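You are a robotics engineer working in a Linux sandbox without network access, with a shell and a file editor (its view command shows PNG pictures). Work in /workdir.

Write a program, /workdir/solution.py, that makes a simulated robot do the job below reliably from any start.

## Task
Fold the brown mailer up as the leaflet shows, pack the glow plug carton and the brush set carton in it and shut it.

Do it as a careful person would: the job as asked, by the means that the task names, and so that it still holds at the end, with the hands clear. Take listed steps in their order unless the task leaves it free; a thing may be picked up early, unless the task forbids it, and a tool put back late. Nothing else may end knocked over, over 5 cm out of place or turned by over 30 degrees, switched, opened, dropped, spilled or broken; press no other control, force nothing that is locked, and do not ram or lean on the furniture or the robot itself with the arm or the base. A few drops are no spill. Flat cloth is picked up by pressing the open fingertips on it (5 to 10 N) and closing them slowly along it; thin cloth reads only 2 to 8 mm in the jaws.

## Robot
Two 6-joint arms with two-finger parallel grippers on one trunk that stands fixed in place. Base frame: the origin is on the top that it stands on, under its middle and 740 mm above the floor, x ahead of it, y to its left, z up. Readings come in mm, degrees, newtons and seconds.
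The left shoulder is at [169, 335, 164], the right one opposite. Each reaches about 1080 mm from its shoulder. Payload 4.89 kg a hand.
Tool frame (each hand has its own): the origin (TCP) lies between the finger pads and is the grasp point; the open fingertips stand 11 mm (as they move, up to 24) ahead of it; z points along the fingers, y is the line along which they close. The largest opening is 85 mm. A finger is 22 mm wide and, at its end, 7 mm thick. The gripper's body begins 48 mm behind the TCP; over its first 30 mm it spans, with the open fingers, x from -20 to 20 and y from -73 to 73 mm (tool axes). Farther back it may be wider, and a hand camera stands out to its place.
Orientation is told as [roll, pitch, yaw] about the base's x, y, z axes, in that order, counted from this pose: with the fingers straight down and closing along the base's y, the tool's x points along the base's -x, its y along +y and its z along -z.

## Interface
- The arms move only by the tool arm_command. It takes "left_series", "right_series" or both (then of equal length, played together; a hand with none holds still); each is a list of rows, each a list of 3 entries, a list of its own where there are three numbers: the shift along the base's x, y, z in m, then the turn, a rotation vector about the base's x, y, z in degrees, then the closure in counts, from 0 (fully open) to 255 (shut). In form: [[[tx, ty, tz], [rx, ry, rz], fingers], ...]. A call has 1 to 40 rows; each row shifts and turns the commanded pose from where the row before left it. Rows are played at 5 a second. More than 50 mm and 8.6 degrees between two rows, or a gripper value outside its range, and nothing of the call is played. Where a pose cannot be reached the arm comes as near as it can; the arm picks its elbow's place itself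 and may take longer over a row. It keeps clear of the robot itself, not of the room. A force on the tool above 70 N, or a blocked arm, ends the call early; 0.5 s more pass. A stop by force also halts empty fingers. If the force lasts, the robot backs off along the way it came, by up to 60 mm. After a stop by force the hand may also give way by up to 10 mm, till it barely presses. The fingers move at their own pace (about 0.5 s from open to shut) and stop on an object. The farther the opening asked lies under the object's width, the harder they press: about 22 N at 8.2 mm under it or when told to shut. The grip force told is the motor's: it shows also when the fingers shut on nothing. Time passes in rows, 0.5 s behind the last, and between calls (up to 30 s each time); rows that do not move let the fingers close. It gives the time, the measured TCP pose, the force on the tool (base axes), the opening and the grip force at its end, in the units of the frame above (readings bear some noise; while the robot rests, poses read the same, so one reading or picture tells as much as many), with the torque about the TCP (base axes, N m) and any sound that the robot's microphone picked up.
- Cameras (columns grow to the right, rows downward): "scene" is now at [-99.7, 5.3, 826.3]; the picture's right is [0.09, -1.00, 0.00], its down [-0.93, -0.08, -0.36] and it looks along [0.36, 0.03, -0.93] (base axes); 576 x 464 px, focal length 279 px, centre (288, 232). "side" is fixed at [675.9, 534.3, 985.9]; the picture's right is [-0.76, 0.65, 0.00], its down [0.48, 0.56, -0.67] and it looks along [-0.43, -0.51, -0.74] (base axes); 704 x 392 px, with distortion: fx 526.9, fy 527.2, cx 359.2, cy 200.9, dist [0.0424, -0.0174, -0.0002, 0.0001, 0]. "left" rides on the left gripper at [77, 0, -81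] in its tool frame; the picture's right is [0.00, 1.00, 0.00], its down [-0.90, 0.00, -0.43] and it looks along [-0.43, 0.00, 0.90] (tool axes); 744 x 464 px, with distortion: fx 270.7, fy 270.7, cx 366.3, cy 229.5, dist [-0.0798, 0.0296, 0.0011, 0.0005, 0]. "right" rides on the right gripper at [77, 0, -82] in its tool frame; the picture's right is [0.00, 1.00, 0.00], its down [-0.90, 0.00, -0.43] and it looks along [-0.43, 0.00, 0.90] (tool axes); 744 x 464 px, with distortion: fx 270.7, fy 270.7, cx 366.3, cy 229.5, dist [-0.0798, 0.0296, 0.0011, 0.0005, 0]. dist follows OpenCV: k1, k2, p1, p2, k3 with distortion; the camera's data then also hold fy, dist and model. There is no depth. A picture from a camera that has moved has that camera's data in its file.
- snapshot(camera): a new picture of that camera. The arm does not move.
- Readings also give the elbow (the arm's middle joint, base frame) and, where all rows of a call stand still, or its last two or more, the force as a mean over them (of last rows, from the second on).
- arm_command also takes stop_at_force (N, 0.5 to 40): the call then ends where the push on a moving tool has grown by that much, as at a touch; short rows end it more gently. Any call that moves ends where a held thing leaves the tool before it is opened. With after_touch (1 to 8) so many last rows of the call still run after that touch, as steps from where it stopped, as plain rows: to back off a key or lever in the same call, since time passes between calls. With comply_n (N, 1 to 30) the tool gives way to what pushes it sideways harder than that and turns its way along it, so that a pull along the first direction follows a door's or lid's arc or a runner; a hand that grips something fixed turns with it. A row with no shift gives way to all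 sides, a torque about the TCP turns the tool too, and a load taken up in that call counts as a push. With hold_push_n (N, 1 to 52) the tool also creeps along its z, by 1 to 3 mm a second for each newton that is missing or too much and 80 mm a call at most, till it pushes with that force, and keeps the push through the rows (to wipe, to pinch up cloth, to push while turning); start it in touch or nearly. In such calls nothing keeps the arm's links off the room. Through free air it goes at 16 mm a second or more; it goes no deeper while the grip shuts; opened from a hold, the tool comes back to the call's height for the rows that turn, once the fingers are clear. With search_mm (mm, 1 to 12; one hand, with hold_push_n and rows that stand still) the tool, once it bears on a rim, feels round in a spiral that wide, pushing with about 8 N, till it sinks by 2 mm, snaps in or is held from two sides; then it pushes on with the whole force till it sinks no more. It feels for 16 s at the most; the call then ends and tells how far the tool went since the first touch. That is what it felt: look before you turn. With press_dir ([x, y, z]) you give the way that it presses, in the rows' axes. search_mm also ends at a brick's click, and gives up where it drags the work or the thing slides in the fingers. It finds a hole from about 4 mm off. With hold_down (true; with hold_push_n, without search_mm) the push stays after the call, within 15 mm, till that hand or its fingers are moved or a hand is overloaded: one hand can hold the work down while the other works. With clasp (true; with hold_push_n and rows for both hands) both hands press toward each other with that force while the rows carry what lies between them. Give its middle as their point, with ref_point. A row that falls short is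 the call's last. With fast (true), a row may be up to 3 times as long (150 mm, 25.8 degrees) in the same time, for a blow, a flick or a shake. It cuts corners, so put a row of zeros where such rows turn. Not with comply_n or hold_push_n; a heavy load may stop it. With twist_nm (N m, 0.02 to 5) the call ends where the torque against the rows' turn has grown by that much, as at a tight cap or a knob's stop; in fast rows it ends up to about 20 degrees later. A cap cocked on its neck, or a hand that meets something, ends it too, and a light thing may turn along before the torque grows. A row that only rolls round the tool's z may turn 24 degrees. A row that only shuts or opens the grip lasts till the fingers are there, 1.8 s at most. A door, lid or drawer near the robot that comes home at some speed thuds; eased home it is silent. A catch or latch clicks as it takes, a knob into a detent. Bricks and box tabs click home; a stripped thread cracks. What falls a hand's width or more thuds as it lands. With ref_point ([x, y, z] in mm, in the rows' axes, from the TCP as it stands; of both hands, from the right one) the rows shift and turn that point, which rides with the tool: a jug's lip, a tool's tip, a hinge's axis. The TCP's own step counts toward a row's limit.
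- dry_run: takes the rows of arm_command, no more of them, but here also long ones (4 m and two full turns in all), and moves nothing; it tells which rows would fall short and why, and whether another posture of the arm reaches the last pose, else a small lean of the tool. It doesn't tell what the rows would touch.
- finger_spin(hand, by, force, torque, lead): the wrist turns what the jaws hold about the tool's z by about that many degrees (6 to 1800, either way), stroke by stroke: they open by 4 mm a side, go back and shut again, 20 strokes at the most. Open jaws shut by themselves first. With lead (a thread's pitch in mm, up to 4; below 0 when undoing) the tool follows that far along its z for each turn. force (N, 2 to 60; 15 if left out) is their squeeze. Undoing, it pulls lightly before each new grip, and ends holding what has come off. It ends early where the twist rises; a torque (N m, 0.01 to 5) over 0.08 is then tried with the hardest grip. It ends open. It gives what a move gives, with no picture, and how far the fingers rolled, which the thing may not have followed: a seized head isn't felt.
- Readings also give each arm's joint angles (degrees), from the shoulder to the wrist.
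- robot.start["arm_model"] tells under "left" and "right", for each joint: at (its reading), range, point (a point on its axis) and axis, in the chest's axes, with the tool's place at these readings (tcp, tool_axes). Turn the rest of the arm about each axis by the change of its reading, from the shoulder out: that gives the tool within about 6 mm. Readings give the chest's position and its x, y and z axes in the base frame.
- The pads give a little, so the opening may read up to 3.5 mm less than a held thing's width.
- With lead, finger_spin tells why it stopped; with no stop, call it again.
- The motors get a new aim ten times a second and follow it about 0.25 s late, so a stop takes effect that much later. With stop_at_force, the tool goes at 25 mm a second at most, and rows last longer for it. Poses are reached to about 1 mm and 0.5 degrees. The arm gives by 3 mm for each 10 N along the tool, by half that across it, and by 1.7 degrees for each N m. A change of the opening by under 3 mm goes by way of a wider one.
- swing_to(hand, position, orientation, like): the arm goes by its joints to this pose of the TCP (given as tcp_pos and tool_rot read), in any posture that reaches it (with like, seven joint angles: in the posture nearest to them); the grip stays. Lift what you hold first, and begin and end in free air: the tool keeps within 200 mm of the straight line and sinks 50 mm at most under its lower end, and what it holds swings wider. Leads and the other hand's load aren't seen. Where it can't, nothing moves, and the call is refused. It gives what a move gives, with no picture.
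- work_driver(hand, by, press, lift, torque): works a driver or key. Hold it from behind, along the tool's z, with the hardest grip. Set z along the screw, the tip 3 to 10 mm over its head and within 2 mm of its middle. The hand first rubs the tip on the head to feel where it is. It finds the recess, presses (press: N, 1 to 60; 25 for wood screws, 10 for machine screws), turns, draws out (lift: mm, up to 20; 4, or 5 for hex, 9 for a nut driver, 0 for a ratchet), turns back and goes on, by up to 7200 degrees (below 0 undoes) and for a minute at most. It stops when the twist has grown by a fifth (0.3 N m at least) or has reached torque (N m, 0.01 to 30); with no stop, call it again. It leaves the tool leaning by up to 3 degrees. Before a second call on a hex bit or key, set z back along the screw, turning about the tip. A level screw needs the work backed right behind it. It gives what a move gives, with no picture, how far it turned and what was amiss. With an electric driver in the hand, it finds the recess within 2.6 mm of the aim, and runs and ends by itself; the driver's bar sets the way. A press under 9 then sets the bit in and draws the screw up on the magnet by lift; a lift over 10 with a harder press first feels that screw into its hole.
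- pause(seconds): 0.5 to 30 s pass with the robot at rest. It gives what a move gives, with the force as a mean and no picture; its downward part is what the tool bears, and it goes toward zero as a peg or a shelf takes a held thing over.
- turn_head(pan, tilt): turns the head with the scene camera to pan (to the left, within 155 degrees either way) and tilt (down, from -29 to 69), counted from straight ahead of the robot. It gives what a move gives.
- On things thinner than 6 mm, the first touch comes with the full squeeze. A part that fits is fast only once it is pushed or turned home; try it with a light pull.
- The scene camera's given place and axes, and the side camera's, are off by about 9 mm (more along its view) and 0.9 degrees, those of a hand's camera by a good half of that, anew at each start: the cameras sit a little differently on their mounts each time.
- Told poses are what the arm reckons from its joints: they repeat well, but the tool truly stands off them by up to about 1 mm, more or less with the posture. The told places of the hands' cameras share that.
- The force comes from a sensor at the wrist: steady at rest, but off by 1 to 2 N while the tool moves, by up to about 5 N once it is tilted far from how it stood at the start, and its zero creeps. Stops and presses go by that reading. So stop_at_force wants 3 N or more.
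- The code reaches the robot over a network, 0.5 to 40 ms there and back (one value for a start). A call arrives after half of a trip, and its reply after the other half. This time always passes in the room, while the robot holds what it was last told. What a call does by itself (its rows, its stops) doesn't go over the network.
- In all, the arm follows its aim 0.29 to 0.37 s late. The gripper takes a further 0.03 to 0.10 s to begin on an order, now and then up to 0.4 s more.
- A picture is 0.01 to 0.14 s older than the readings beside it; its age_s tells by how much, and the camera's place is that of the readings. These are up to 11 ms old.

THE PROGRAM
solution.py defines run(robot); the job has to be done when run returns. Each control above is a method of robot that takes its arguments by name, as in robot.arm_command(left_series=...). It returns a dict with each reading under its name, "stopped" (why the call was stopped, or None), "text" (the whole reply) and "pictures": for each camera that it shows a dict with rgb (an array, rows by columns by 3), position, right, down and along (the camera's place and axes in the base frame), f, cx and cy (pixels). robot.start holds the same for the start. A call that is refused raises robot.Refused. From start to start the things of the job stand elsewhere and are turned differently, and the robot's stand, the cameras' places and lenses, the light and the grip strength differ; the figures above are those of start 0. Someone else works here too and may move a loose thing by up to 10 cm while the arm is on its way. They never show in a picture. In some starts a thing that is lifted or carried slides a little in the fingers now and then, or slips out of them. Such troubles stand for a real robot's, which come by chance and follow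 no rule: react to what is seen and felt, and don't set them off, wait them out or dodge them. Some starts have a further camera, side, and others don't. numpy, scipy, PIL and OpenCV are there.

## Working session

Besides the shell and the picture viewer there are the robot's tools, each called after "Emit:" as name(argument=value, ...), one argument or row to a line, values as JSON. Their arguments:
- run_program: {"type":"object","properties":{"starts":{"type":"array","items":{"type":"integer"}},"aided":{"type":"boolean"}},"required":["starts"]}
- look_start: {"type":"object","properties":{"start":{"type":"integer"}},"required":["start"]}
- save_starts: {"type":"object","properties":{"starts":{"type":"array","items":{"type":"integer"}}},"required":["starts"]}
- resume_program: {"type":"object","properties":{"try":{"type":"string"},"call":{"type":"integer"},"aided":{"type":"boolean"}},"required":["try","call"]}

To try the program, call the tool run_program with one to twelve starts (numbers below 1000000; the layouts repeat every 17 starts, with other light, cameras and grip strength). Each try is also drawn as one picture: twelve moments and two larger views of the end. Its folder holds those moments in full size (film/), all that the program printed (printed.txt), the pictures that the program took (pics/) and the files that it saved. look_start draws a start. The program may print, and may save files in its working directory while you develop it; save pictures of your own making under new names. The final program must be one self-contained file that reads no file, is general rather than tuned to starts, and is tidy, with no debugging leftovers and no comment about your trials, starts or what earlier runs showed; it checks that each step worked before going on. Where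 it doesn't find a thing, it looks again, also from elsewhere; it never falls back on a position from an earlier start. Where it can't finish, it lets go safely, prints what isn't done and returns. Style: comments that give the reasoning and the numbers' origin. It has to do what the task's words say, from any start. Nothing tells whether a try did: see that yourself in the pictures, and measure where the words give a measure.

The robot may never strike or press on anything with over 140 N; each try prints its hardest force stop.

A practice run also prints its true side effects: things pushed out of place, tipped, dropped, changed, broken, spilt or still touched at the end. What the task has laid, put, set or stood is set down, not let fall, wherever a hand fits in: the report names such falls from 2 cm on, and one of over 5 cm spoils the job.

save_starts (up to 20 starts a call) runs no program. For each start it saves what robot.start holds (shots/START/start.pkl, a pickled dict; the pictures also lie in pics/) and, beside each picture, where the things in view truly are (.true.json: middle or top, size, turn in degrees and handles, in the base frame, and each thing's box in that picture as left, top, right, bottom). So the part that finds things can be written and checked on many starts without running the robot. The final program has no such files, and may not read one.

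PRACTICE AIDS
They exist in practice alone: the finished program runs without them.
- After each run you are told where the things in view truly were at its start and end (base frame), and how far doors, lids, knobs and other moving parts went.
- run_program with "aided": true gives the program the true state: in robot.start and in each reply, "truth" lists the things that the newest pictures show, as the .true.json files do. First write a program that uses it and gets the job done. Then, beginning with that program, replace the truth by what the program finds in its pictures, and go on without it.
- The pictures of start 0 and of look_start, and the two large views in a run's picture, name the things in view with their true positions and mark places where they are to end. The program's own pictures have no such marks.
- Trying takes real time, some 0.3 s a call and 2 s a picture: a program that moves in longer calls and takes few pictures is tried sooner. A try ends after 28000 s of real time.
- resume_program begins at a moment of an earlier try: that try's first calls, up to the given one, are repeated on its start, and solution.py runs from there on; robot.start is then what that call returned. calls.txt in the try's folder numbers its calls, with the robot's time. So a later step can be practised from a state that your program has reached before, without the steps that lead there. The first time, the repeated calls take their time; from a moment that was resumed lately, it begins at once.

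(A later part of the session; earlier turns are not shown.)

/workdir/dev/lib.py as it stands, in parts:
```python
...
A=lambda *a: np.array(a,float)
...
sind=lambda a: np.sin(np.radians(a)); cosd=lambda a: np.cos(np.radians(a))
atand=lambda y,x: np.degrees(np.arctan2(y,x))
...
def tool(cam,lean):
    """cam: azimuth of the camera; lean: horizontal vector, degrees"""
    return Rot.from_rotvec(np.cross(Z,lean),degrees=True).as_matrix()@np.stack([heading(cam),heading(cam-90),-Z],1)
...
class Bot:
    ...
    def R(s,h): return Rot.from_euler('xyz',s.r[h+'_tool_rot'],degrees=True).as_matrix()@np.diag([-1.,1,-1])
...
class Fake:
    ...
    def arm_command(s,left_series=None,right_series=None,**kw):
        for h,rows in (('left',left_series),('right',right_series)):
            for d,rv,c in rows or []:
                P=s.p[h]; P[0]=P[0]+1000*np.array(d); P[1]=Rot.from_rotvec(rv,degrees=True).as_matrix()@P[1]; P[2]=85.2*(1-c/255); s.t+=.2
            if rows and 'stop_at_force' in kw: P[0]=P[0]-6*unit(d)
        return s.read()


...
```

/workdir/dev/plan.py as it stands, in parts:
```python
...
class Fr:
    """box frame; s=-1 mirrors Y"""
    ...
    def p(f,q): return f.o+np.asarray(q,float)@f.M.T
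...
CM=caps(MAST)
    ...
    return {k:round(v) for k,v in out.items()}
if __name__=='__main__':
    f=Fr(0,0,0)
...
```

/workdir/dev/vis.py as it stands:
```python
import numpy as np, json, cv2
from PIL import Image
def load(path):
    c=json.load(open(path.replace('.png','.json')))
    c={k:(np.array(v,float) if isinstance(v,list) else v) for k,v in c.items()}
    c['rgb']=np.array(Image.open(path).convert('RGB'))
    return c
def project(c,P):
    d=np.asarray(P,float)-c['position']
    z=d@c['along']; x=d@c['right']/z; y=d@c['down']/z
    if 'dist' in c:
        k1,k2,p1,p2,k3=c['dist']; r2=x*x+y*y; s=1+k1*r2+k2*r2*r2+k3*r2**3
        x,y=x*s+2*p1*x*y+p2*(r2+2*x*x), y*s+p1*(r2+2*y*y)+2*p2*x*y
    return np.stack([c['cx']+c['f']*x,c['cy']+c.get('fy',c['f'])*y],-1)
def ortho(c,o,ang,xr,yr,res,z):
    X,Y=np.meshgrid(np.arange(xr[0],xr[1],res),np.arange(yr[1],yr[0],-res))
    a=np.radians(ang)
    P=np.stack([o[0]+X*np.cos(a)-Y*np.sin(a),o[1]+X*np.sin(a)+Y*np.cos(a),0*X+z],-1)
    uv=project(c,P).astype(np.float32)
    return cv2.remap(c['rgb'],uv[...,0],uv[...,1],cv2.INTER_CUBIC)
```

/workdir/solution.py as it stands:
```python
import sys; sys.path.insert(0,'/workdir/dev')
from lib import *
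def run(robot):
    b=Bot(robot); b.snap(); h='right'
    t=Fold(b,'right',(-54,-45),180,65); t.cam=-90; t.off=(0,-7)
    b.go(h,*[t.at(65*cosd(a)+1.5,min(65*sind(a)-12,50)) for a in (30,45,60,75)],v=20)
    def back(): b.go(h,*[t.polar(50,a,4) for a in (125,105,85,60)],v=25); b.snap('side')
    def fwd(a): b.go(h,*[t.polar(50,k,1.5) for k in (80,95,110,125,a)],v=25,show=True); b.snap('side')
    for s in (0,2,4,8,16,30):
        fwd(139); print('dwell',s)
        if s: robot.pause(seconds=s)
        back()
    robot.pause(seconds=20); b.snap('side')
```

View /workdir/pics/plans.png

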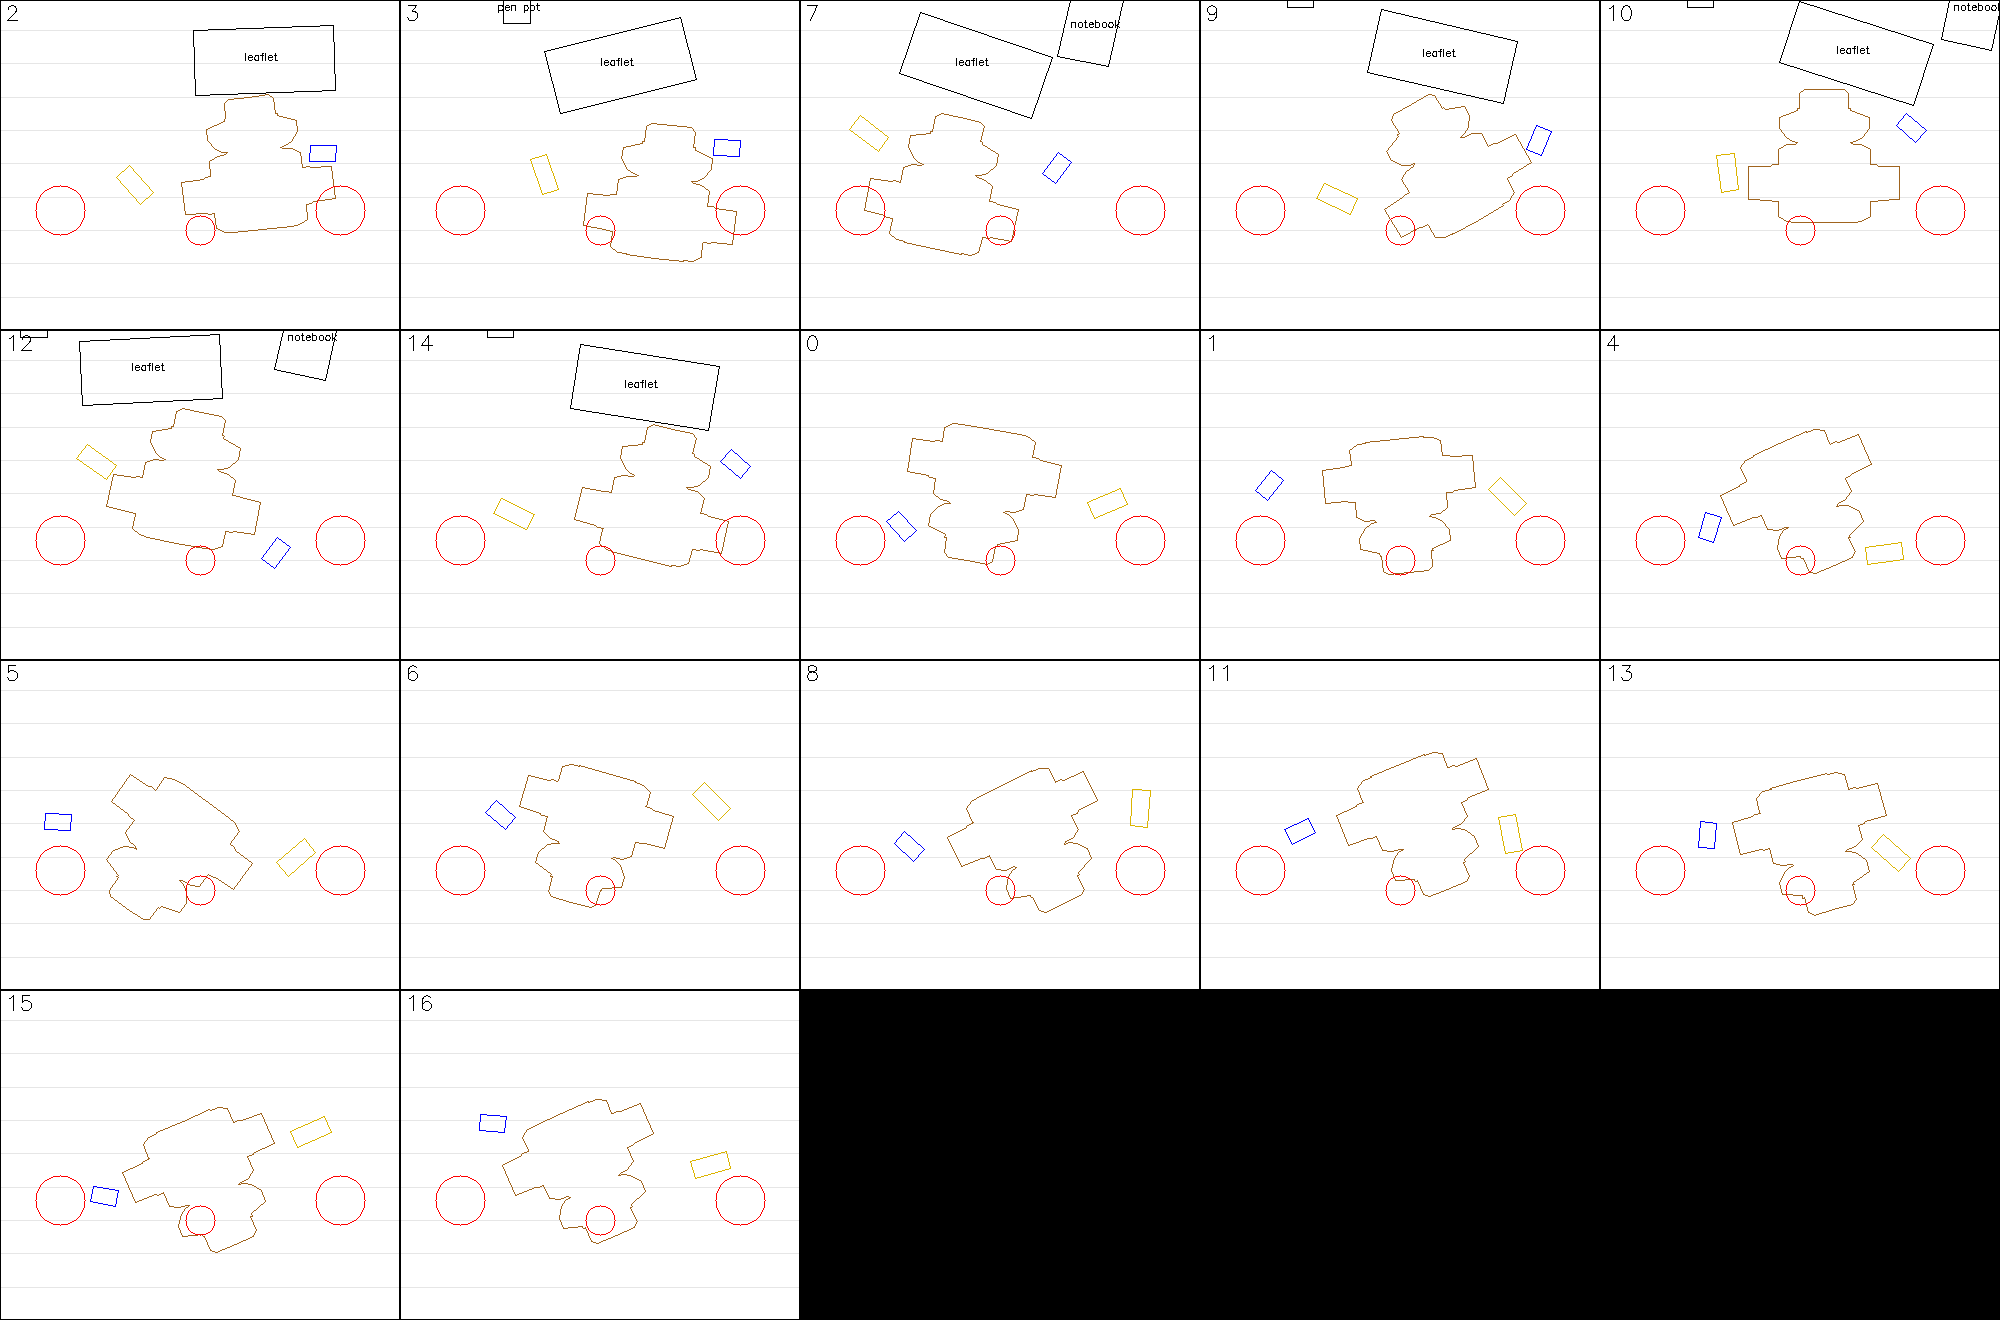

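```bash
cd /workdir; python3 -c "
import json
for t in json.load(open('shots/12/pics/000_scene.true.json'))['things']: print(t)
" 2>&1 | cut -c1-400 | head -40; for r in 017 022 024 026 028; do echo == $r; cat runs/${r}_start12/solution.py; done
```

```text
{'name': 'brown mailer', 'centre': [168.0, 50.0, 2.0], 'size': [181.0, 108.0, 3.0], 'yaw': -101.0, 'tilt': 0, 'foot_top_z': [0.0, 3.0], 'box': [246, 208, 307, 251]}
{'name': 'glow plug carton', 'centre': [295.0, 311.0, 9.0], 'size': [110.0, 52.0, 18.0], 'yaw': -126.0, 'tilt': 0, 'foot_top_z': [0.0, 18.0], 'box': [187, 175, 221, 205]}
{'name': 'brown mailer inside', 'top': [172.0, 50.0, 3.0], 'size': [137.0, 81.0], 'yaw': -101.0}
{'name': 'brush set carton', 'centre': [22.0, -226.0, 10.0], 'size': [78.0, 48.0, 19.0], 'yaw': -38.0, 'tilt': 0, 'foot_top_z': [0.0, 19.0], 'box': [349, 263, 375, 292]}
{'name': 'leaflet', 'centre': [571.0, 148.0, 133.0], 'size': [420.0, 193.0, 265.0], 'yaw': -87.0, 'tilt': 0, 'foot_top_z': [0.0, 265.0], 'box': [178, 49, 322, 149]}
{'name': 'pen pot', 'centre': [710.0, 500.0, 49.0], 'size': [80.0, 80.0, 98.0], 'yaw': -90.0, 'tilt': 0, 'foot_top_z': [0.0, 98.0], 'box': [157, 65, 184, 103]}
{'name': 'brown mailer tuck flap', 'centre': [416.0, 2.0, 2.0], 'handles': [[437.0, -2.0, 2.0]], 'moves': 'turns', 'axis': [-0.19, -0.98, 0.0], 'pivot': [388.0, 8.0, 2.0], 'now': -0.0, 'shut_open': [90.0, 0.0], 'box': [273, 155, 316, 176]}
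{'name': 'brown mailer lid', 'centre': [337.0, 18.0, 2.0], 'moves': 'turns', 'axis': [-0.19, -0.98, 0.0], 'pivot': [285.0, 28.0, 2.0], 'now': -0.0, 'shut_open': [90.0, 0.0], 'box': [264, 167, 315, 202]}
{'name': 'brown mailer right lid wing', 'centre': [317.0, -84.0, 2.0], 'handles': [[323.0, -109.0, 2.0]], 'moves': 'turns', 'axis': [-0.98, 0.19, 0.0], 'pivot': [320.0, -60.0, 2.0], 'now': 0.0, 'shut_open': [90.0, 0.0], 'box': [309, 178, 329, 202]}
{'name': 'brown mailer left lid wing', 'centre': [356.0, 119.0, 2.0], 'handles': [[371.0, 141.0, 2.0]], 'moves': 'turns', 'axis': [0.98, -0.19, 0.0], 'pivot': [350.0, 96.0, 2.0], 'now': 0.0, 'shut_open': [90.0, 0.0], 'box': [252, 168, 271, 192]}
{'name': 'brown mailer left inner wall', 'centre': [206.0, 241.0, 2.0], 'handles': [[210.0, 265.0, 2.0]], 'moves': 'turns', 'axis': [0.98, -0.19, 0.0], 'pivot': [199.0, 210.0, 2.0], 'now': 0.0, 'shut_open': [90.0, 0.0], 'box': [209, 201, 235, 232]}
{'name': 'notebook', 'centre': [660.0, -320.0, 7.0], 'size': [155.0, 210.0, 13.0], 'yaw': -102.0, 'tilt': 0, 'foot_top_z': [0.0, 13.0], 'box': [357, 89, 405, 141]}
== 017
import sys; sys.path.insert(0,'/workdir/dev')
from lib import *
def run(robot):
    b=Bot(robot); f=b.f=truth_frame(b)
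    b.hold('left',140,0,180,lean=12,toward=180)
    t=Fold(b,'right',(224,0),0,58)
    t.lift(7,70)
    b.snap('side')
    b.up('left',30)
    b.hold('left',135,60,90,w=30,up=30)
    t=Fold(b,'right',(224,-55),0,58,True)
    t.cam=-90; t.off=(0,7); t.push(30,160,80)
    b.up('left',120)
    b.go('left',f.tip((-42,100,150),180,60))
    b.snap('side')
    b.slide('right',225,-20,25,-90,Frame(165,-60,0))
    b.snap('scene')
    b.hold('left',-42,-20,180)
    t=Fold(b,'right',(54,-55),0,172); t.cam=-135; t.off=(11,7)
    t.lift(4,85,clear=20); 
    b.snap('scene')
    b.up('left',100)
    b.hold('left',0,185,90,w=80)
    t=Fold(b,'right',(54,-40),0,171); t.cam=-135; t.off=(11,7)
    t.push(40,135,70)
    b.snap('side')
== 022
import sys; sys.path.insert(0,'/workdir/dev')
from lib import *
def run(robot):
    b=Bot(robot); b.snap()
    b.slide('right',225,-20,25,-90,Frame(165,-85,0))
    b.snap('scene')
    b.hold('left',-42,-10,180,w=80)
    t=Fold(b,'right',(54,-55),0,172)
    t.lift(4,85,clear=24,low=20,tilt=15)
    b.up('left',100)
    b.hold('left',0,208,90,w=70)
    t=Fold(b,'right',(54,-40),0,171); t.cam=-90; t.off=(0,7)
    t.push(33,142,70)
    b.snap('scene')
    b.up('left',230)
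    f=b.f
    b.go('right',f.tip((130,-40,230),-90),f.tip((-20,-10,230),-90,70),f.tip((-20,0,230),180,70),f.tip((-10,0,15),180,70))
    b.go('right',f.tip((46+90,0,15),180,70),v=15,show=True)
    b.go('right',f.tip((80,0,15),180,70),f.tip((70,0,150),180,70),f.tip((-40,-45,150),180,0))
    b.snap('scene')
    b.hold('left',5,-15,0-180,w=80,up=230)
    t=Fold(b,'right',(-54,-45),180,65,True)
    t.lift(7,70,tilt=15)
    b.up('left',150)
    b.hold('left',0,208,90,w=70,up=150)
    t=Fold(b,'right',(-54,-45),180,65); t.cam=-90; t.off=(0,-7)
    t.push(30,138,70)
    b.snap('side')
    b.snap('scene')
== 024
import sys; sys.path.insert(0,'/workdir/dev')
from lib import *
def run(robot):
    b=Bot(robot); b.snap(); f=b.f
    b.go('right',f.tip((-120,-100,150),-90))
    b.hold('left',12,-15,20,w=70,up=230)
    t=Fold(b,'right',(-54,-40),180,65,True)
    t.lift(6,70,tilt=15)
    b.up('left',150)
    b.snap('scene')
    b.hold('left',0,195,90,w=70,up=150)
    t=Fold(b,'right',(-54,-45),180,65); t.cam=-90; t.off=(0,-7)
    t.push(30,160,80)
    b.snap('side')
    b.up('left',150)
    b.snap('scene')
== 026
import sys; sys.path.insert(0,'/workdir/dev')
from lib import *
def run(robot):
    b=Bot(robot); b.snap(); f=b.f
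    b.up('right',100)
    b.hold('right',0,-60,-90,w=50,up=100,force=20)
    b.snap()
    lift_side(b,'left',1)
    b.snap('scene')
== 028
import sys; sys.path.insert(0,'/workdir/dev')
from lib import *
def run(robot):
    b=Bot(robot); b.snap(); f=b.f
    lift_side(b,'left',1)
    b.snap('scene')
```

```bash
cd /workdir; cat > /tmp/o.py <<'E'
import sys; sys.path.insert(0,'/workdir/dev')
from vis import *
tiles=[]
for s in [2,3,7,9,10,12,14,0,1,4,5,6,8,11,13,15,16]:
    c=load(f'shots/{s}/pics/000_scene.png')
    im=ortho(c,(0,0),-90,(-800,800),(-450,750),4,0).copy()
    P=lambda x,y:(int((800-y)/4),int((750-x)/4))
    for y in (-600,0,600): cv2.line(im,P(-450,y),P(750,y),(255,255,0))
    for x in (0,400): cv2.line(im,P(x,-800),P(x,800),(255,255,0))
    cv2.putText(im,str(s),(5,20),0,0.7,(255,0,0)); tiles.append(im)
tiles+=[tiles[0]*0]*3
Image.fromarray(np.vstack([np.hstack(tiles[i:i+5]) for i in range(0,20,5)])).save('pics/t.png')
E
python3 /tmp/o.py
```

```text
(no output)
```

View /workdir/pics/t.png

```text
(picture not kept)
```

```bash
cd /workdir; cat > dev/search.py <<'E'
import sys; sys.path.insert(0,'/workdir/dev')
from plan import *
import cv2
from PIL import Image
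def vik(h,tcp,R,w):
    m=A(1,-SIDE[h],1); T=tcp*m; tz=R[...,2]*m; tx=R[...,0]*m; N=len(T)
    B=A(60,-420,164)+0*T; W=T-242*tz; d=W-B; r=np.hypot(d[:,0],d[:,1])
    j1=atand(d[:,1],d[:,0])-np.degrees(np.arcsin(np.minimum(1,134/r)))
    hd=lambda a: np.stack([cosd(a),sind(a),0*a],-1); dot=lambda a,b:(a*b).sum(-1)
    u=hd(j1); a=hd(j1+90); v=np.cross(tz,a); v/=np.linalg.norm(v,axis=-1,keepdims=True)
    w2=W-100*v; w1=w2-127*a; x,z=dot(w1-B,u),(w1-B)[:,2]
    j4=np.degrees(np.arccos(np.clip((x*x+z*z-425**2-392**2)/(2*425*392),-1,1)))
    j2=atand(x,z)-atand(392*sind(j4),425+392*cosd(j4))
    j7=atand(dot(np.cross(-v,tx),tz),-dot(v,tx)); E=B+425*(sind(j2)[:,None]*u+cosd(j2)[:,None]*Z); ty=np.cross(tz,tx); hw=max(w,0)/2
    c=[(B-164*Z,B,70),(B,B+150*a,60),(B+138*a,E+138*a,52),(E,E+150*a,58),(E+7*a,w1,42),(w1-10*a,w2,42),(w2-15*v,W,42),(W-15*tz,T-100*tz,42),
       (T-62*tz-(42+hw/4)*ty,T-62*tz+(42+hw/4)*ty,20),(T-90*tz+77*tx-10*ty,T-90*tz+77*tx+10*ty,20),(T+hw*ty+10*tz,T+(hw+15)*ty-35*tz,13),(T-hw*ty+10*tz,T-(hw+15)*ty-35*tz,13)]
    return j4,j7,(np.stack([k[0]*m for k in c],1),np.stack([k[1]*m for k in c],1),np.array([k[2] for k in c]))
def segap(c1,c2):
    a,b,r=c1; c,d,s=c2; u=(b-a)[:,:,None]; v=(d-c)[:,None]; w=a[:,:,None]-c[:,None]; dot=lambda a,b:(a*b).sum(-1)
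    uu,uv,vv,uw,vw=dot(u,u),dot(u,v),dot(v,v),dot(u,w),dot(v,w)
    t=np.clip((uv*vw-vv*uw)/(uu*vv-uv*uv+1e-6),0,1); k=np.clip((uv*t+vw)/vv,0,1); t=np.clip((uv*k-uw)/uu,0,1)
    return (np.linalg.norm(w+t[...,None]*u-k[...,None]*v,axis=-1)-r[:,None]-s).min((1,2))
VM=(CM[None,:,:3],CM[None,:,3:6],CM[:,6])
def field(name,ang,s,W,XY,st=None):
    f=Fr(0,0,ang,s); hp,ws=(st or stages)(f)[name]; O=np.c_[XY,np.zeros(len(XY))]
    K=lambda h,p: vik(h,O+p.tcp,tool(p.cam,p.lean)[None]+0*O[:,:,None],p.w)
    kh=K(OTHER[W],hp); ks=[K(W,p) for p in ws]
    el=np.min([155-k[0] for k in [kh]+ks],0)*5; j7=np.min([170-abs(k[1]) for k in [kh]+ks],0)*3
    arm=np.min([segap(k[2],kh[2]) for k in ks],0); mast=np.min([segap(k[2],VM) for k in [kh]+ks],0)
    return np.stack([el,j7,arm+5,mast])
if __name__=='__main__':
    xs=np.arange(340,90,-15); ys=np.arange(210,-211,-15); XY=np.stack(np.meshgrid(xs,ys,indexing='ij'),-1).reshape(-1,2)
    names=sys.argv[1].split(','); angs=range(-180,180,15); rows=[]
    for nm in names:
        row=[]
        for a in angs:
            m=np.array([np.min([field(n,a,1,W,XY) for n in nm.split('+')],0).min(0) for W in H]); best=m.max(0).reshape(len(xs),-1); who=m.argmax(0).reshape(best.shape)
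            im=np.zeros(best.shape+(3,),np.uint8)+60; g=np.clip(100+best*6,0,255)
            im[...,1]=np.where(best>0,g,60); im[...,0]=np.where((best>0)&(who==1),g,60)
            im=cv2.resize(im,None,fx=5,fy=5,interpolation=0); im[:,0]=im[0]=255; im[:,72]=120; im[32]=120
            cv2.putText(im,f'{nm[:11]} {a}',(3,80),0,0.38,(255,255,255)); row.append(im)
        rows+=[np.hstack(row[:12]),np.hstack(row[12:])]
    Image.fromarray(np.vstack(rows)).save('pics/t.png')
E
time python3 dev/search.py blift,bpush,flift,fpush,fear+bear,slift+roll,wing
```

```text
real	0m25.101s
user	0m23.229s
sys	0m1.975s
```

View /workdir/pics/t.png

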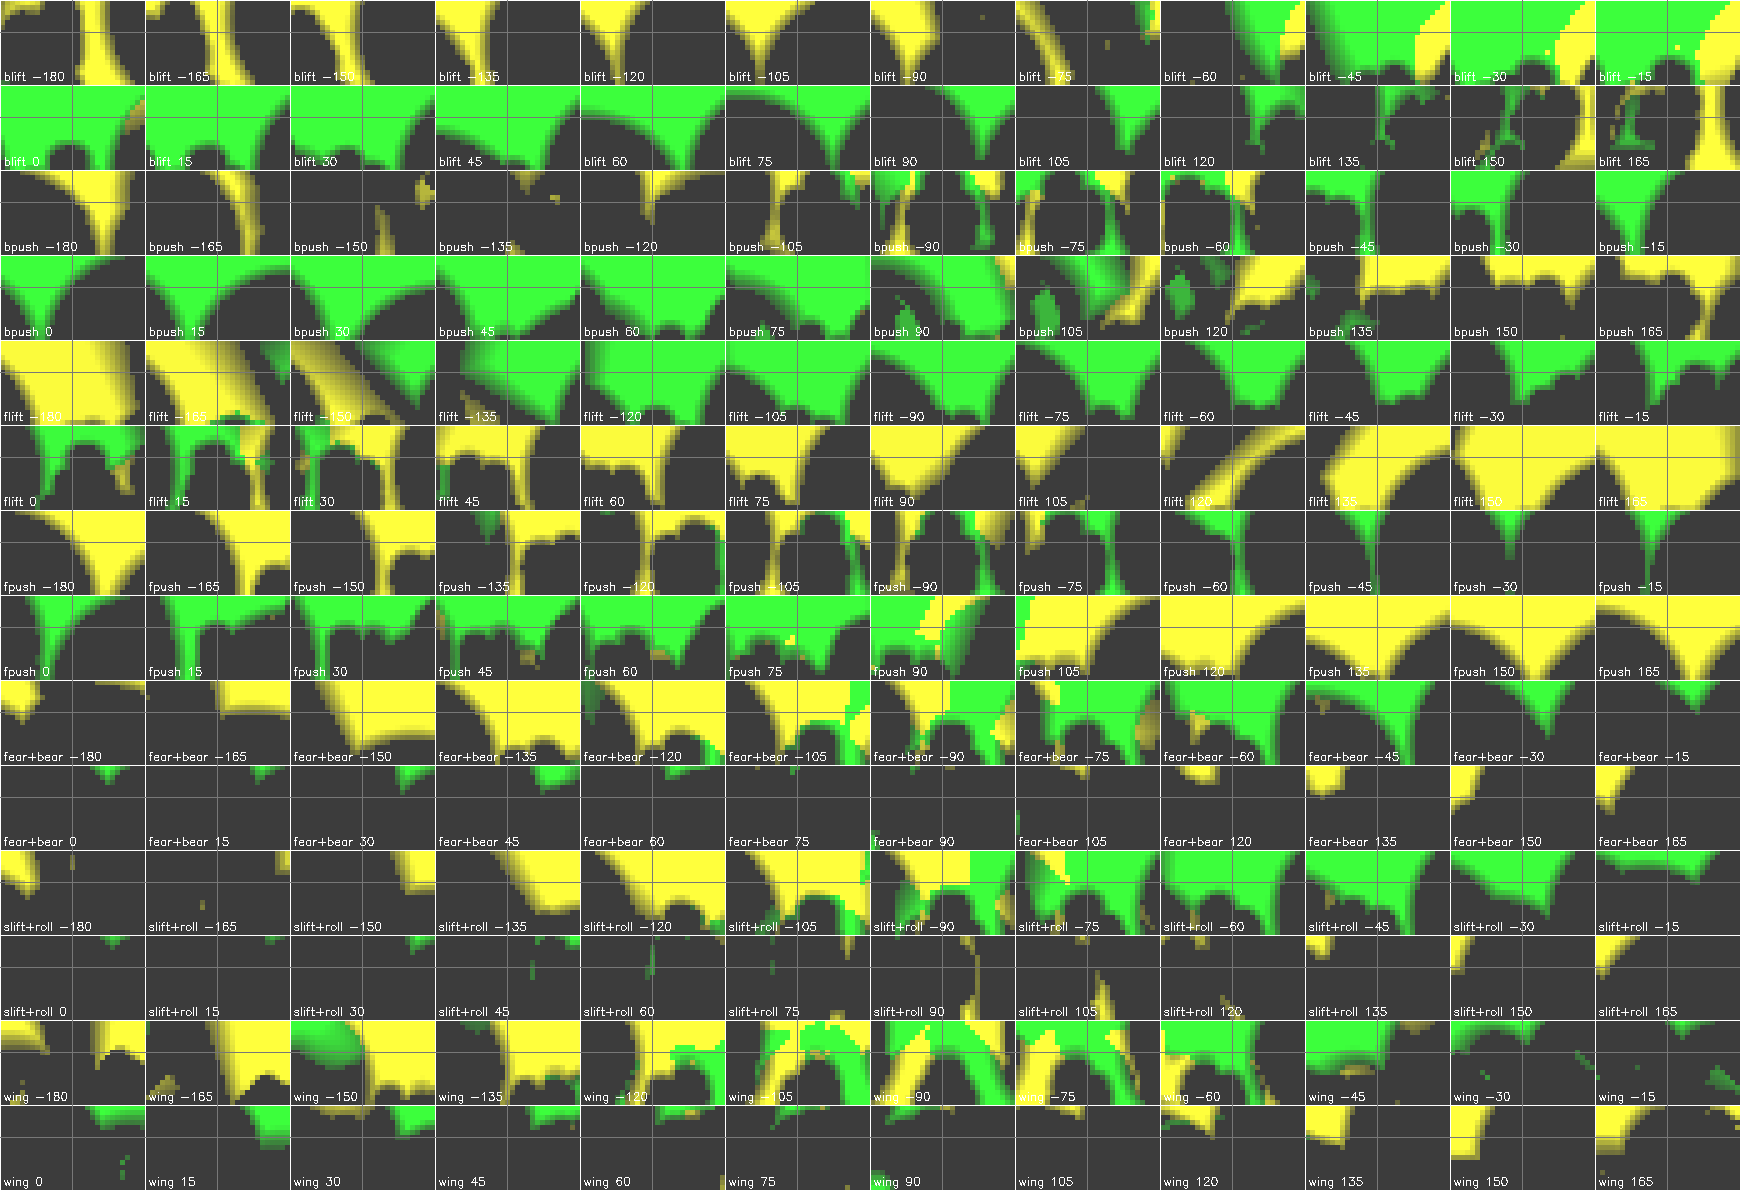

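```bash
cd /workdir; cat > solution.py <<'E'
import time
def run(robot):
    t=time.time()
    for i in range(4):
        robot.arm_command(left_series=[[[0,0,0.001*(1 if k<20 else -1)],[0,0,0],0] for k in range(40)])
    print(round(t%10000),round(time.time()%10000))
E
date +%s | awk '{print $1%10000}'
```

```text
2858
```

Emit:
run_program(
  starts=[0,1,2,3,4,5],
  aided=true,
)

```text
start 0: the program ran to its end; ended at 34 s after 4 calls; force stops 0; side effects: none; picture: runs/034_start0/film.png
truly, at the start (base frame, mm): brown mailer middle [277.0, 49.0, 2.0], turned 80.0 degrees; glow plug carton middle [171.0, -321.0, 9.0], turned -67.0 degrees; brown mailer inside top [273.0, 49.0, 3.0], turned 80.0 degrees; brush set carton middle [103.0, 297.0, 10.0], turned 42.0 degrees; brown mailer left front ear middle [340.0, -76.0, 2.0], turned to -0.0 degrees (shut 90.0, open 0.0); brown mailer front wall middle [362.0, 33.0, 2.0], turned to 0.0 degrees (shut 90.0, open 0.0); brown mailer left outer wall middle [254.0, -73.0, 2.0], turned to -0.0 degrees (shut 90.0, open 0.0)
truly, at the end (base frame, mm): brown mailer middle [277.0, 49.0, 2.0], turned 80.0 degrees; glow plug carton middle [171.0, -321.0, 9.0], turned -67.0 degrees; brown mailer inside top [273.0, 49.0, 3.0], turned 80.0 degrees; brush set carton middle [103.0, 297.0, 10.0], turned 42.0 degrees; brown mailer left front ear middle [340.0, -76.0, 2.0], turned to -0.0 degrees (shut 90.0, open 0.0); brown mailer front wall middle [362.0, 33.0, 2.0], turned to 0.0 degrees (shut 90.0, open 0.0); brown mailer left outer wall middle [254.0, -73.0, 2.0], turned to -0.0 degrees (shut 90.0, open 0.0)
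truly, parts that move: brown mailer left front ear turns from 90 (shut) to 0 (open) degrees: -0 at the start, -0 to -0 on the way, -0 at the end; brown mailer front wall turns from 90 (shut) to 0 (open) degrees: 0 at the start, 0 to 0 on the way, 0 at the end; brown mailer left outer wall turns from 90 (shut) to 0 (open) degrees: -0 at the start, -0 to -0 on the way, -0 at the end
2897 2923

start 1: the program ran to its end; ended at 35 s after 4 calls; force stops 0; side effects: none; picture: runs/034_start1/film.png
truly, at the start (base frame, mm): brown mailer middle [244.0, 5.0, 2.0], turned 96.0 degrees; glow plug carton middle [192.0, -322.0, 9.0], turned 45.0 degrees; brown mailer inside top [240.0, 5.0, 3.0], turned 96.0 degrees; brush set carton middle [224.0, 393.0, 10.0], turned -39.0 degrees; brown mailer left front ear middle [341.0, -96.0, 2.0], turned to -0.0 degrees (shut 90.0, open 0.0); brown mailer left inner wall middle [266.0, -188.0, 2.0], turned to 0.0 degrees (shut 90.0, open 0.0); brown mailer left wall top middle [262.0, -153.0, 2.0], turned to 0.0 degrees (shut 90.0, open 0.0); brown mailer left outer wall middle [258.0, -117.0, 2.0], turned to -0.0 degrees (shut 90.0, open 0.0); brown mailer front wall middle [329.0, 15.0, 2.0], turned to 0.0 degrees (shut 90.0, open 0.0)
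truly, at the end (base frame, mm): brown mailer middle [244.0, 5.0, 2.0], turned 96.0 degrees; glow plug carton middle [192.0, -322.0, 9.0], turned 45.0 degrees; brown mailer inside top [240.0, 5.0, 3.0], turned 96.0 degrees; brush set carton middle [224.0, 393.0, 10.0], turned -39.0 degrees; brown mailer left front ear middle [341.0, -96.0, 2.0], turned to -0.0 degrees (shut 90.0, open 0.0); brown mailer left inner wall middle [266.0, -188.0, 2.0], turned to 0.0 degrees (shut 90.0, open 0.0); brown mailer left wall top middle [262.0, -153.0, 2.0], turned to 0.0 degrees (shut 90.0, open 0.0); brown mailer left outer wall middle [258.0, -117.0, 2.0], turned to -0.0 degrees (shut 90.0, open 0.0); brown mailer front wall middle [329.0, 15.0, 2.0], turned to 0.0 degrees (shut 90.0, open 0.0)
truly, parts that move: brown mailer left front ear turns from 90 (shut) to 0 (open) degrees: -0 at the start, -0 to -0 on the way, -0 at the end; brown mailer left inner wall turns from 90 (shut) to 0 (open) degrees: 0 at the start, 0 to 0 on the way, 0 at the end; brown mailer left wall top turns from 90 (shut) to 0 (open) degrees: 0 at the start, 0 to 0 on the way, 0 at the end; brown mailer left outer wall turns from 90 (shut) to 0 (open) degrees: -0 at the start, -0 to -0 on the way, -0 at the end; brown mailer front wall turns from 90 (shut) to 0 (open) degrees: 0 at the start, 0 to 0 on the way, 0 at the end
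2896 2923

start 2: the program ran to its end; ended at 35 s after 4 calls; force stops 0; side effects: none; picture: runs/034_start2/film.png
truly, at the start (base frame, mm): brown mailer middle [120.0, -174.0, 2.0], turned -84.0 degrees; glow plug carton middle [137.0, 196.0, 9.0], turned -138.0 degrees; brown mailer inside top [124.0, -174.0, 3.0], turned -84.0 degrees; brush set carton middle [231.0, -367.0, 10.0], turned 88.0 degrees; leaflet middle [510.0, -193.0, 133.0], turned -88.0 degrees; brown mailer tuck flap middle [371.0, -146.0, 2.0], turned to -0.0 degrees (shut 90.0, open 0.0); brown mailer left lid wing middle [279.0, -52.0, 2.0], turned to 0.0 degrees (shut 90.0, open 0.0); brown mailer lid middle [290.0, -155.0, 2.0], turned to -0.0 degrees (shut 90.0, open 0.0); brown mailer left back ear middle [192.0, -54.0, 2.0], turned to 0.0 degrees (shut 90.0, open 0.0); brown mailer back wall middle [206.0, -165.0, 2.0], turned to -0.0 degrees (shut 90.0, open 0.0); brown mailer right lid wing middle [302.0, -258.0, 2.0], turned to 0.0 degrees (shut 90.0, open 0.0); brown mailer right back ear middle [217.0, -275.0, 2.0], turned to 0.0 degrees (shut 90.0, open 0.0); brown mailer left outer wall middle [106.0, -51.0, 2.0], turned to -0.0 degrees (shut 90.0, open 0.0); brown mailer left wall top middle [102.0, -16.0, 2.0], turned to 0.0 degrees (shut 90.0, open 0.0); brown mailer left inner wall middle [98.0, 19.0, 2.0], turned to 0.0 degrees (shut 90.0, open 0.0); brown mailer right outer wall middle [134.0, -297.0, 2.0], turned to -0.0 degrees (shut 90.0, open 0.0)
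truly, at the end (base frame, mm): brown mailer middle [120.0, -174.0, 2.0], turned -84.0 degrees; glow plug carton middle [137.0, 196.0, 9.0], turned -138.0 degrees; brown mailer inside top [124.0, -174.0, 3.0], turned -84.0 degrees; brush set carton middle [231.0, -367.0, 10.0], turned 88.0 degrees; leaflet middle [510.0, -193.0, 133.0], turned -88.0 degrees; brown mailer tuck flap middle [371.0, -146.0, 2.0], turned to -0.0 degrees (shut 90.0, open 0.0); brown mailer left lid wing middle [279.0, -52.0, 2.0], turned to 0.0 degrees (shut 90.0, open 0.0); brown mailer lid middle [290.0, -155.0, 2.0], turned to -0.0 degrees (shut 90.0, open 0.0); brown mailer left back ear middle [192.0, -54.0, 2.0], turned to 0.0 degrees (shut 90.0, open 0.0); brown mailer back wall middle [206.0, -165.0, 2.0], turned to -0.0 degrees (shut 90.0, open 0.0); brown mailer right lid wing middle [302.0, -258.0, 2.0], turned to 0.0 degrees (shut 90.0, open 0.0); brown mailer right back ear middle [217.0, -275.0, 2.0], turned to 0.0 degrees (shut 90.0, open 0.0); brown mailer left outer wall middle [106.0, -51.0, 2.0], turned to -0.0 degrees (shut 90.0, open 0.0); brown mailer left wall top middle [102.0, -16.0, 2.0], turned to 0.0 degrees (shut 90.0, open 0.0); brown mailer left inner wall middle [98.0, 19.0, 2.0], turned to 0.0 degrees (shut 90.0, open 0.0); brown mailer right outer wall middle [134.0, -297.0, 2.0], turned to -0.0 degrees (shut 90.0, open 0.0)
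truly, parts that move: brown mailer tuck flap turns from 90 (shut) to 0 (open) degrees: -0 at the start, -0 to -0 on the way, -0 at the end; brown mailer left lid wing turns from 90 (shut) to 0 (open) degrees: 0 at the start, 0 to 0 on the way, 0 at the end; brown mailer lid turns from 90 (shut) to 0 (open) degrees: -0 at the start, -0 to -0 on the way, -0 at the end; brown mailer left back ear turns from 90 (shut) to 0 (open) degrees: 0 at the start, 0 to 0 on the way, 0 at the end; brown mailer back wall turns from 90 (shut) to 0 (open) degrees: -0 at the start, -0 to -0 on the way, -0 at the end; brown mailer right lid wing turns from 90 (shut) to 0 (open) degrees: 0 at the start, 0 to 0 on the way, 0 at the end; brown mailer right back ear turns from 90 (shut) to 0 (open) degrees: 0 at the start, 0 to 0 on the way, 0 at the end; brown mailer left outer wall turns from 90 (shut) to 0 (open) degrees: -0 at the start, -0 to -0 on the way, -0 at the end
2917 2943

start 3: the program ran to its end; ended at 35 s after 4 calls; force stops 0; side effects: none; picture: runs/034_start3/film.png
truly, at the start (base frame, mm): brown mailer middle [35.0, -178.0, 2.0], turned -97.0 degrees; glow plug carton middle [168.0, 168.0, 9.0], turned 19.0 degrees; brown mailer inside top [39.0, -179.0, 3.0], turned -97.0 degrees; brush set carton middle [247.0, -380.0, 10.0], turned -92.0 degrees; leaflet middle [495.0, -60.0, 133.0], turned -76.0 degrees; pen pot middle [660.0, 250.0, 49.0], turned -90.0 degrees
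truly, at the end (base frame, mm): brown mailer middle [35.0, -178.0, 2.0], turned -97.0 degrees; glow plug carton middle [168.0, 168.0, 9.0], turned 19.0 degrees; brown mailer inside top [39.0, -179.0, 3.0], turned -97.0 degrees; brush set carton middle [247.0, -380.0, 10.0], turned -92.0 degrees; leaflet middle [495.0, -60.0, 133.0], turned -76.0 degrees; pen pot middle [660.0, 250.0, 49.0], turned -90.0 degrees
2897 2921

start 4: the program ran to its end; ended at 35 s after 4 calls; force stops 0; side effects: none; picture: runs/034_start4/film.png
truly, at the start (base frame, mm): brown mailer middle [242.0, 14.0, 2.0], turned 114.0 degrees; glow plug carton middle [21.0, -252.0, 9.0], turned -81.0 degrees; brown mailer inside top [238.0, 13.0, 3.0], turned 114.0 degrees; brush set carton middle [99.0, 272.0, 10.0], turned 163.0 degrees
truly, at the end (base frame, mm): brown mailer middle [242.0, 14.0, 2.0], turned 114.0 degrees; glow plug carton middle [21.0, -252.0, 9.0], turned -81.0 degrees; brown mailer inside top [238.0, 13.0, 3.0], turned 114.0 degrees; brush set carton middle [99.0, 272.0, 10.0], turned 163.0 degrees
2897 2922

start 5: the program ran to its end; ended at 35 s after 4 calls; force stops 0; side effects: none; picture: runs/034_start5/film.png
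truly, at the start (base frame, mm): brown mailer middle [175.0, 55.0, 2.0], turned 54.0 degrees; glow plug carton middle [99.0, -287.0, 9.0], turned 131.0 degrees; brown mailer inside top [172.0, 57.0, 3.0], turned 54.0 degrees; brush set carton middle [205.0, 428.0, 10.0], turned 87.0 degrees; brown mailer right front ear middle [310.0, 94.0, 2.0], turned to -0.0 degrees (shut 90.0, open 0.0); brown mailer front wall middle [245.0, 4.0, 2.0], turned to 0.0 degrees (shut 90.0, open 0.0); brown mailer right outer wall middle [249.0, 154.0, 2.0], turned to -0.0 degrees (shut 90.0, open 0.0); brown mailer right wall top middle [270.0, 183.0, 2.0], turned to 0.0 degrees (shut 90.0, open 0.0); brown mailer right inner wall middle [291.0, 212.0, 2.0], turned to 0.0 degrees (shut 90.0, open 0.0); brown mailer left front ear middle [178.0, -85.0, 2.0], turned to -0.0 degrees (shut 90.0, open 0.0)
truly, at the end (base frame, mm): brown mailer middle [175.0, 55.0, 2.0], turned 54.0 degrees; glow plug carton middle [99.0, -287.0, 9.0], turned 131.0 degrees; brown mailer inside top [172.0, 57.0, 3.0], turned 54.0 degrees; brush set carton middle [205.0, 428.0, 10.0], turned 87.0 degrees; brown mailer right front ear middle [310.0, 94.0, 2.0], turned to -0.0 degrees (shut 90.0, open 0.0); brown mailer front wall middle [245.0, 4.0, 2.0], turned to 0.0 degrees (shut 90.0, open 0.0); brown mailer right outer wall middle [249.0, 154.0, 2.0], turned to -0.0 degrees (shut 90.0, open 0.0); brown mailer right wall top middle [270.0, 183.0, 2.0], turned to 0.0 degrees (shut 90.0, open 0.0); brown mailer right inner wall middle [291.0, 212.0, 2.0], turned to 0.0 degrees (shut 90.0, open 0.0); brown mailer left front ear middle [178.0, -85.0, 2.0], turned to -0.0 degrees (shut 90.0, open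 0.0)
truly, parts that move: brown mailer right front ear turns from 90 (shut) to 0 (open) degrees: -0 at the start, -0 to -0 on the way, -0 at the end; brown mailer front wall turns from 90 (shut) to 0 (open) degrees: 0 at the start, 0 to 0 on the way, 0 at the end; brown mailer right outer wall turns from 90 (shut) to 0 (open) degrees: -0 at the start, -0 to -0 on the way, -0 at the end; brown mailer right wall top turns from 90 (shut) to 0 (open) degrees: 0 at the start, 0 to 0 on the way, 0 at the end; brown mailer right inner wall turns from 90 (shut) to 0 (open) degrees: 0 at the start, 0 to 0 on the way, 0 at the end; brown mailer left front ear turns from 90 (shut) to 0 (open) degrees: -0 at the start, -0 to -0 on the way, -0 at the end
2919 2944
```

```bash
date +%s | awk '{print $1%10000}'; cd /workdir; tail -qn1 runs/03[4-9]*/printed.txt
```

```text
2953
2897 2923
2896 2923
2917 2943
2897 2921
2897 2922
2919 2944
```

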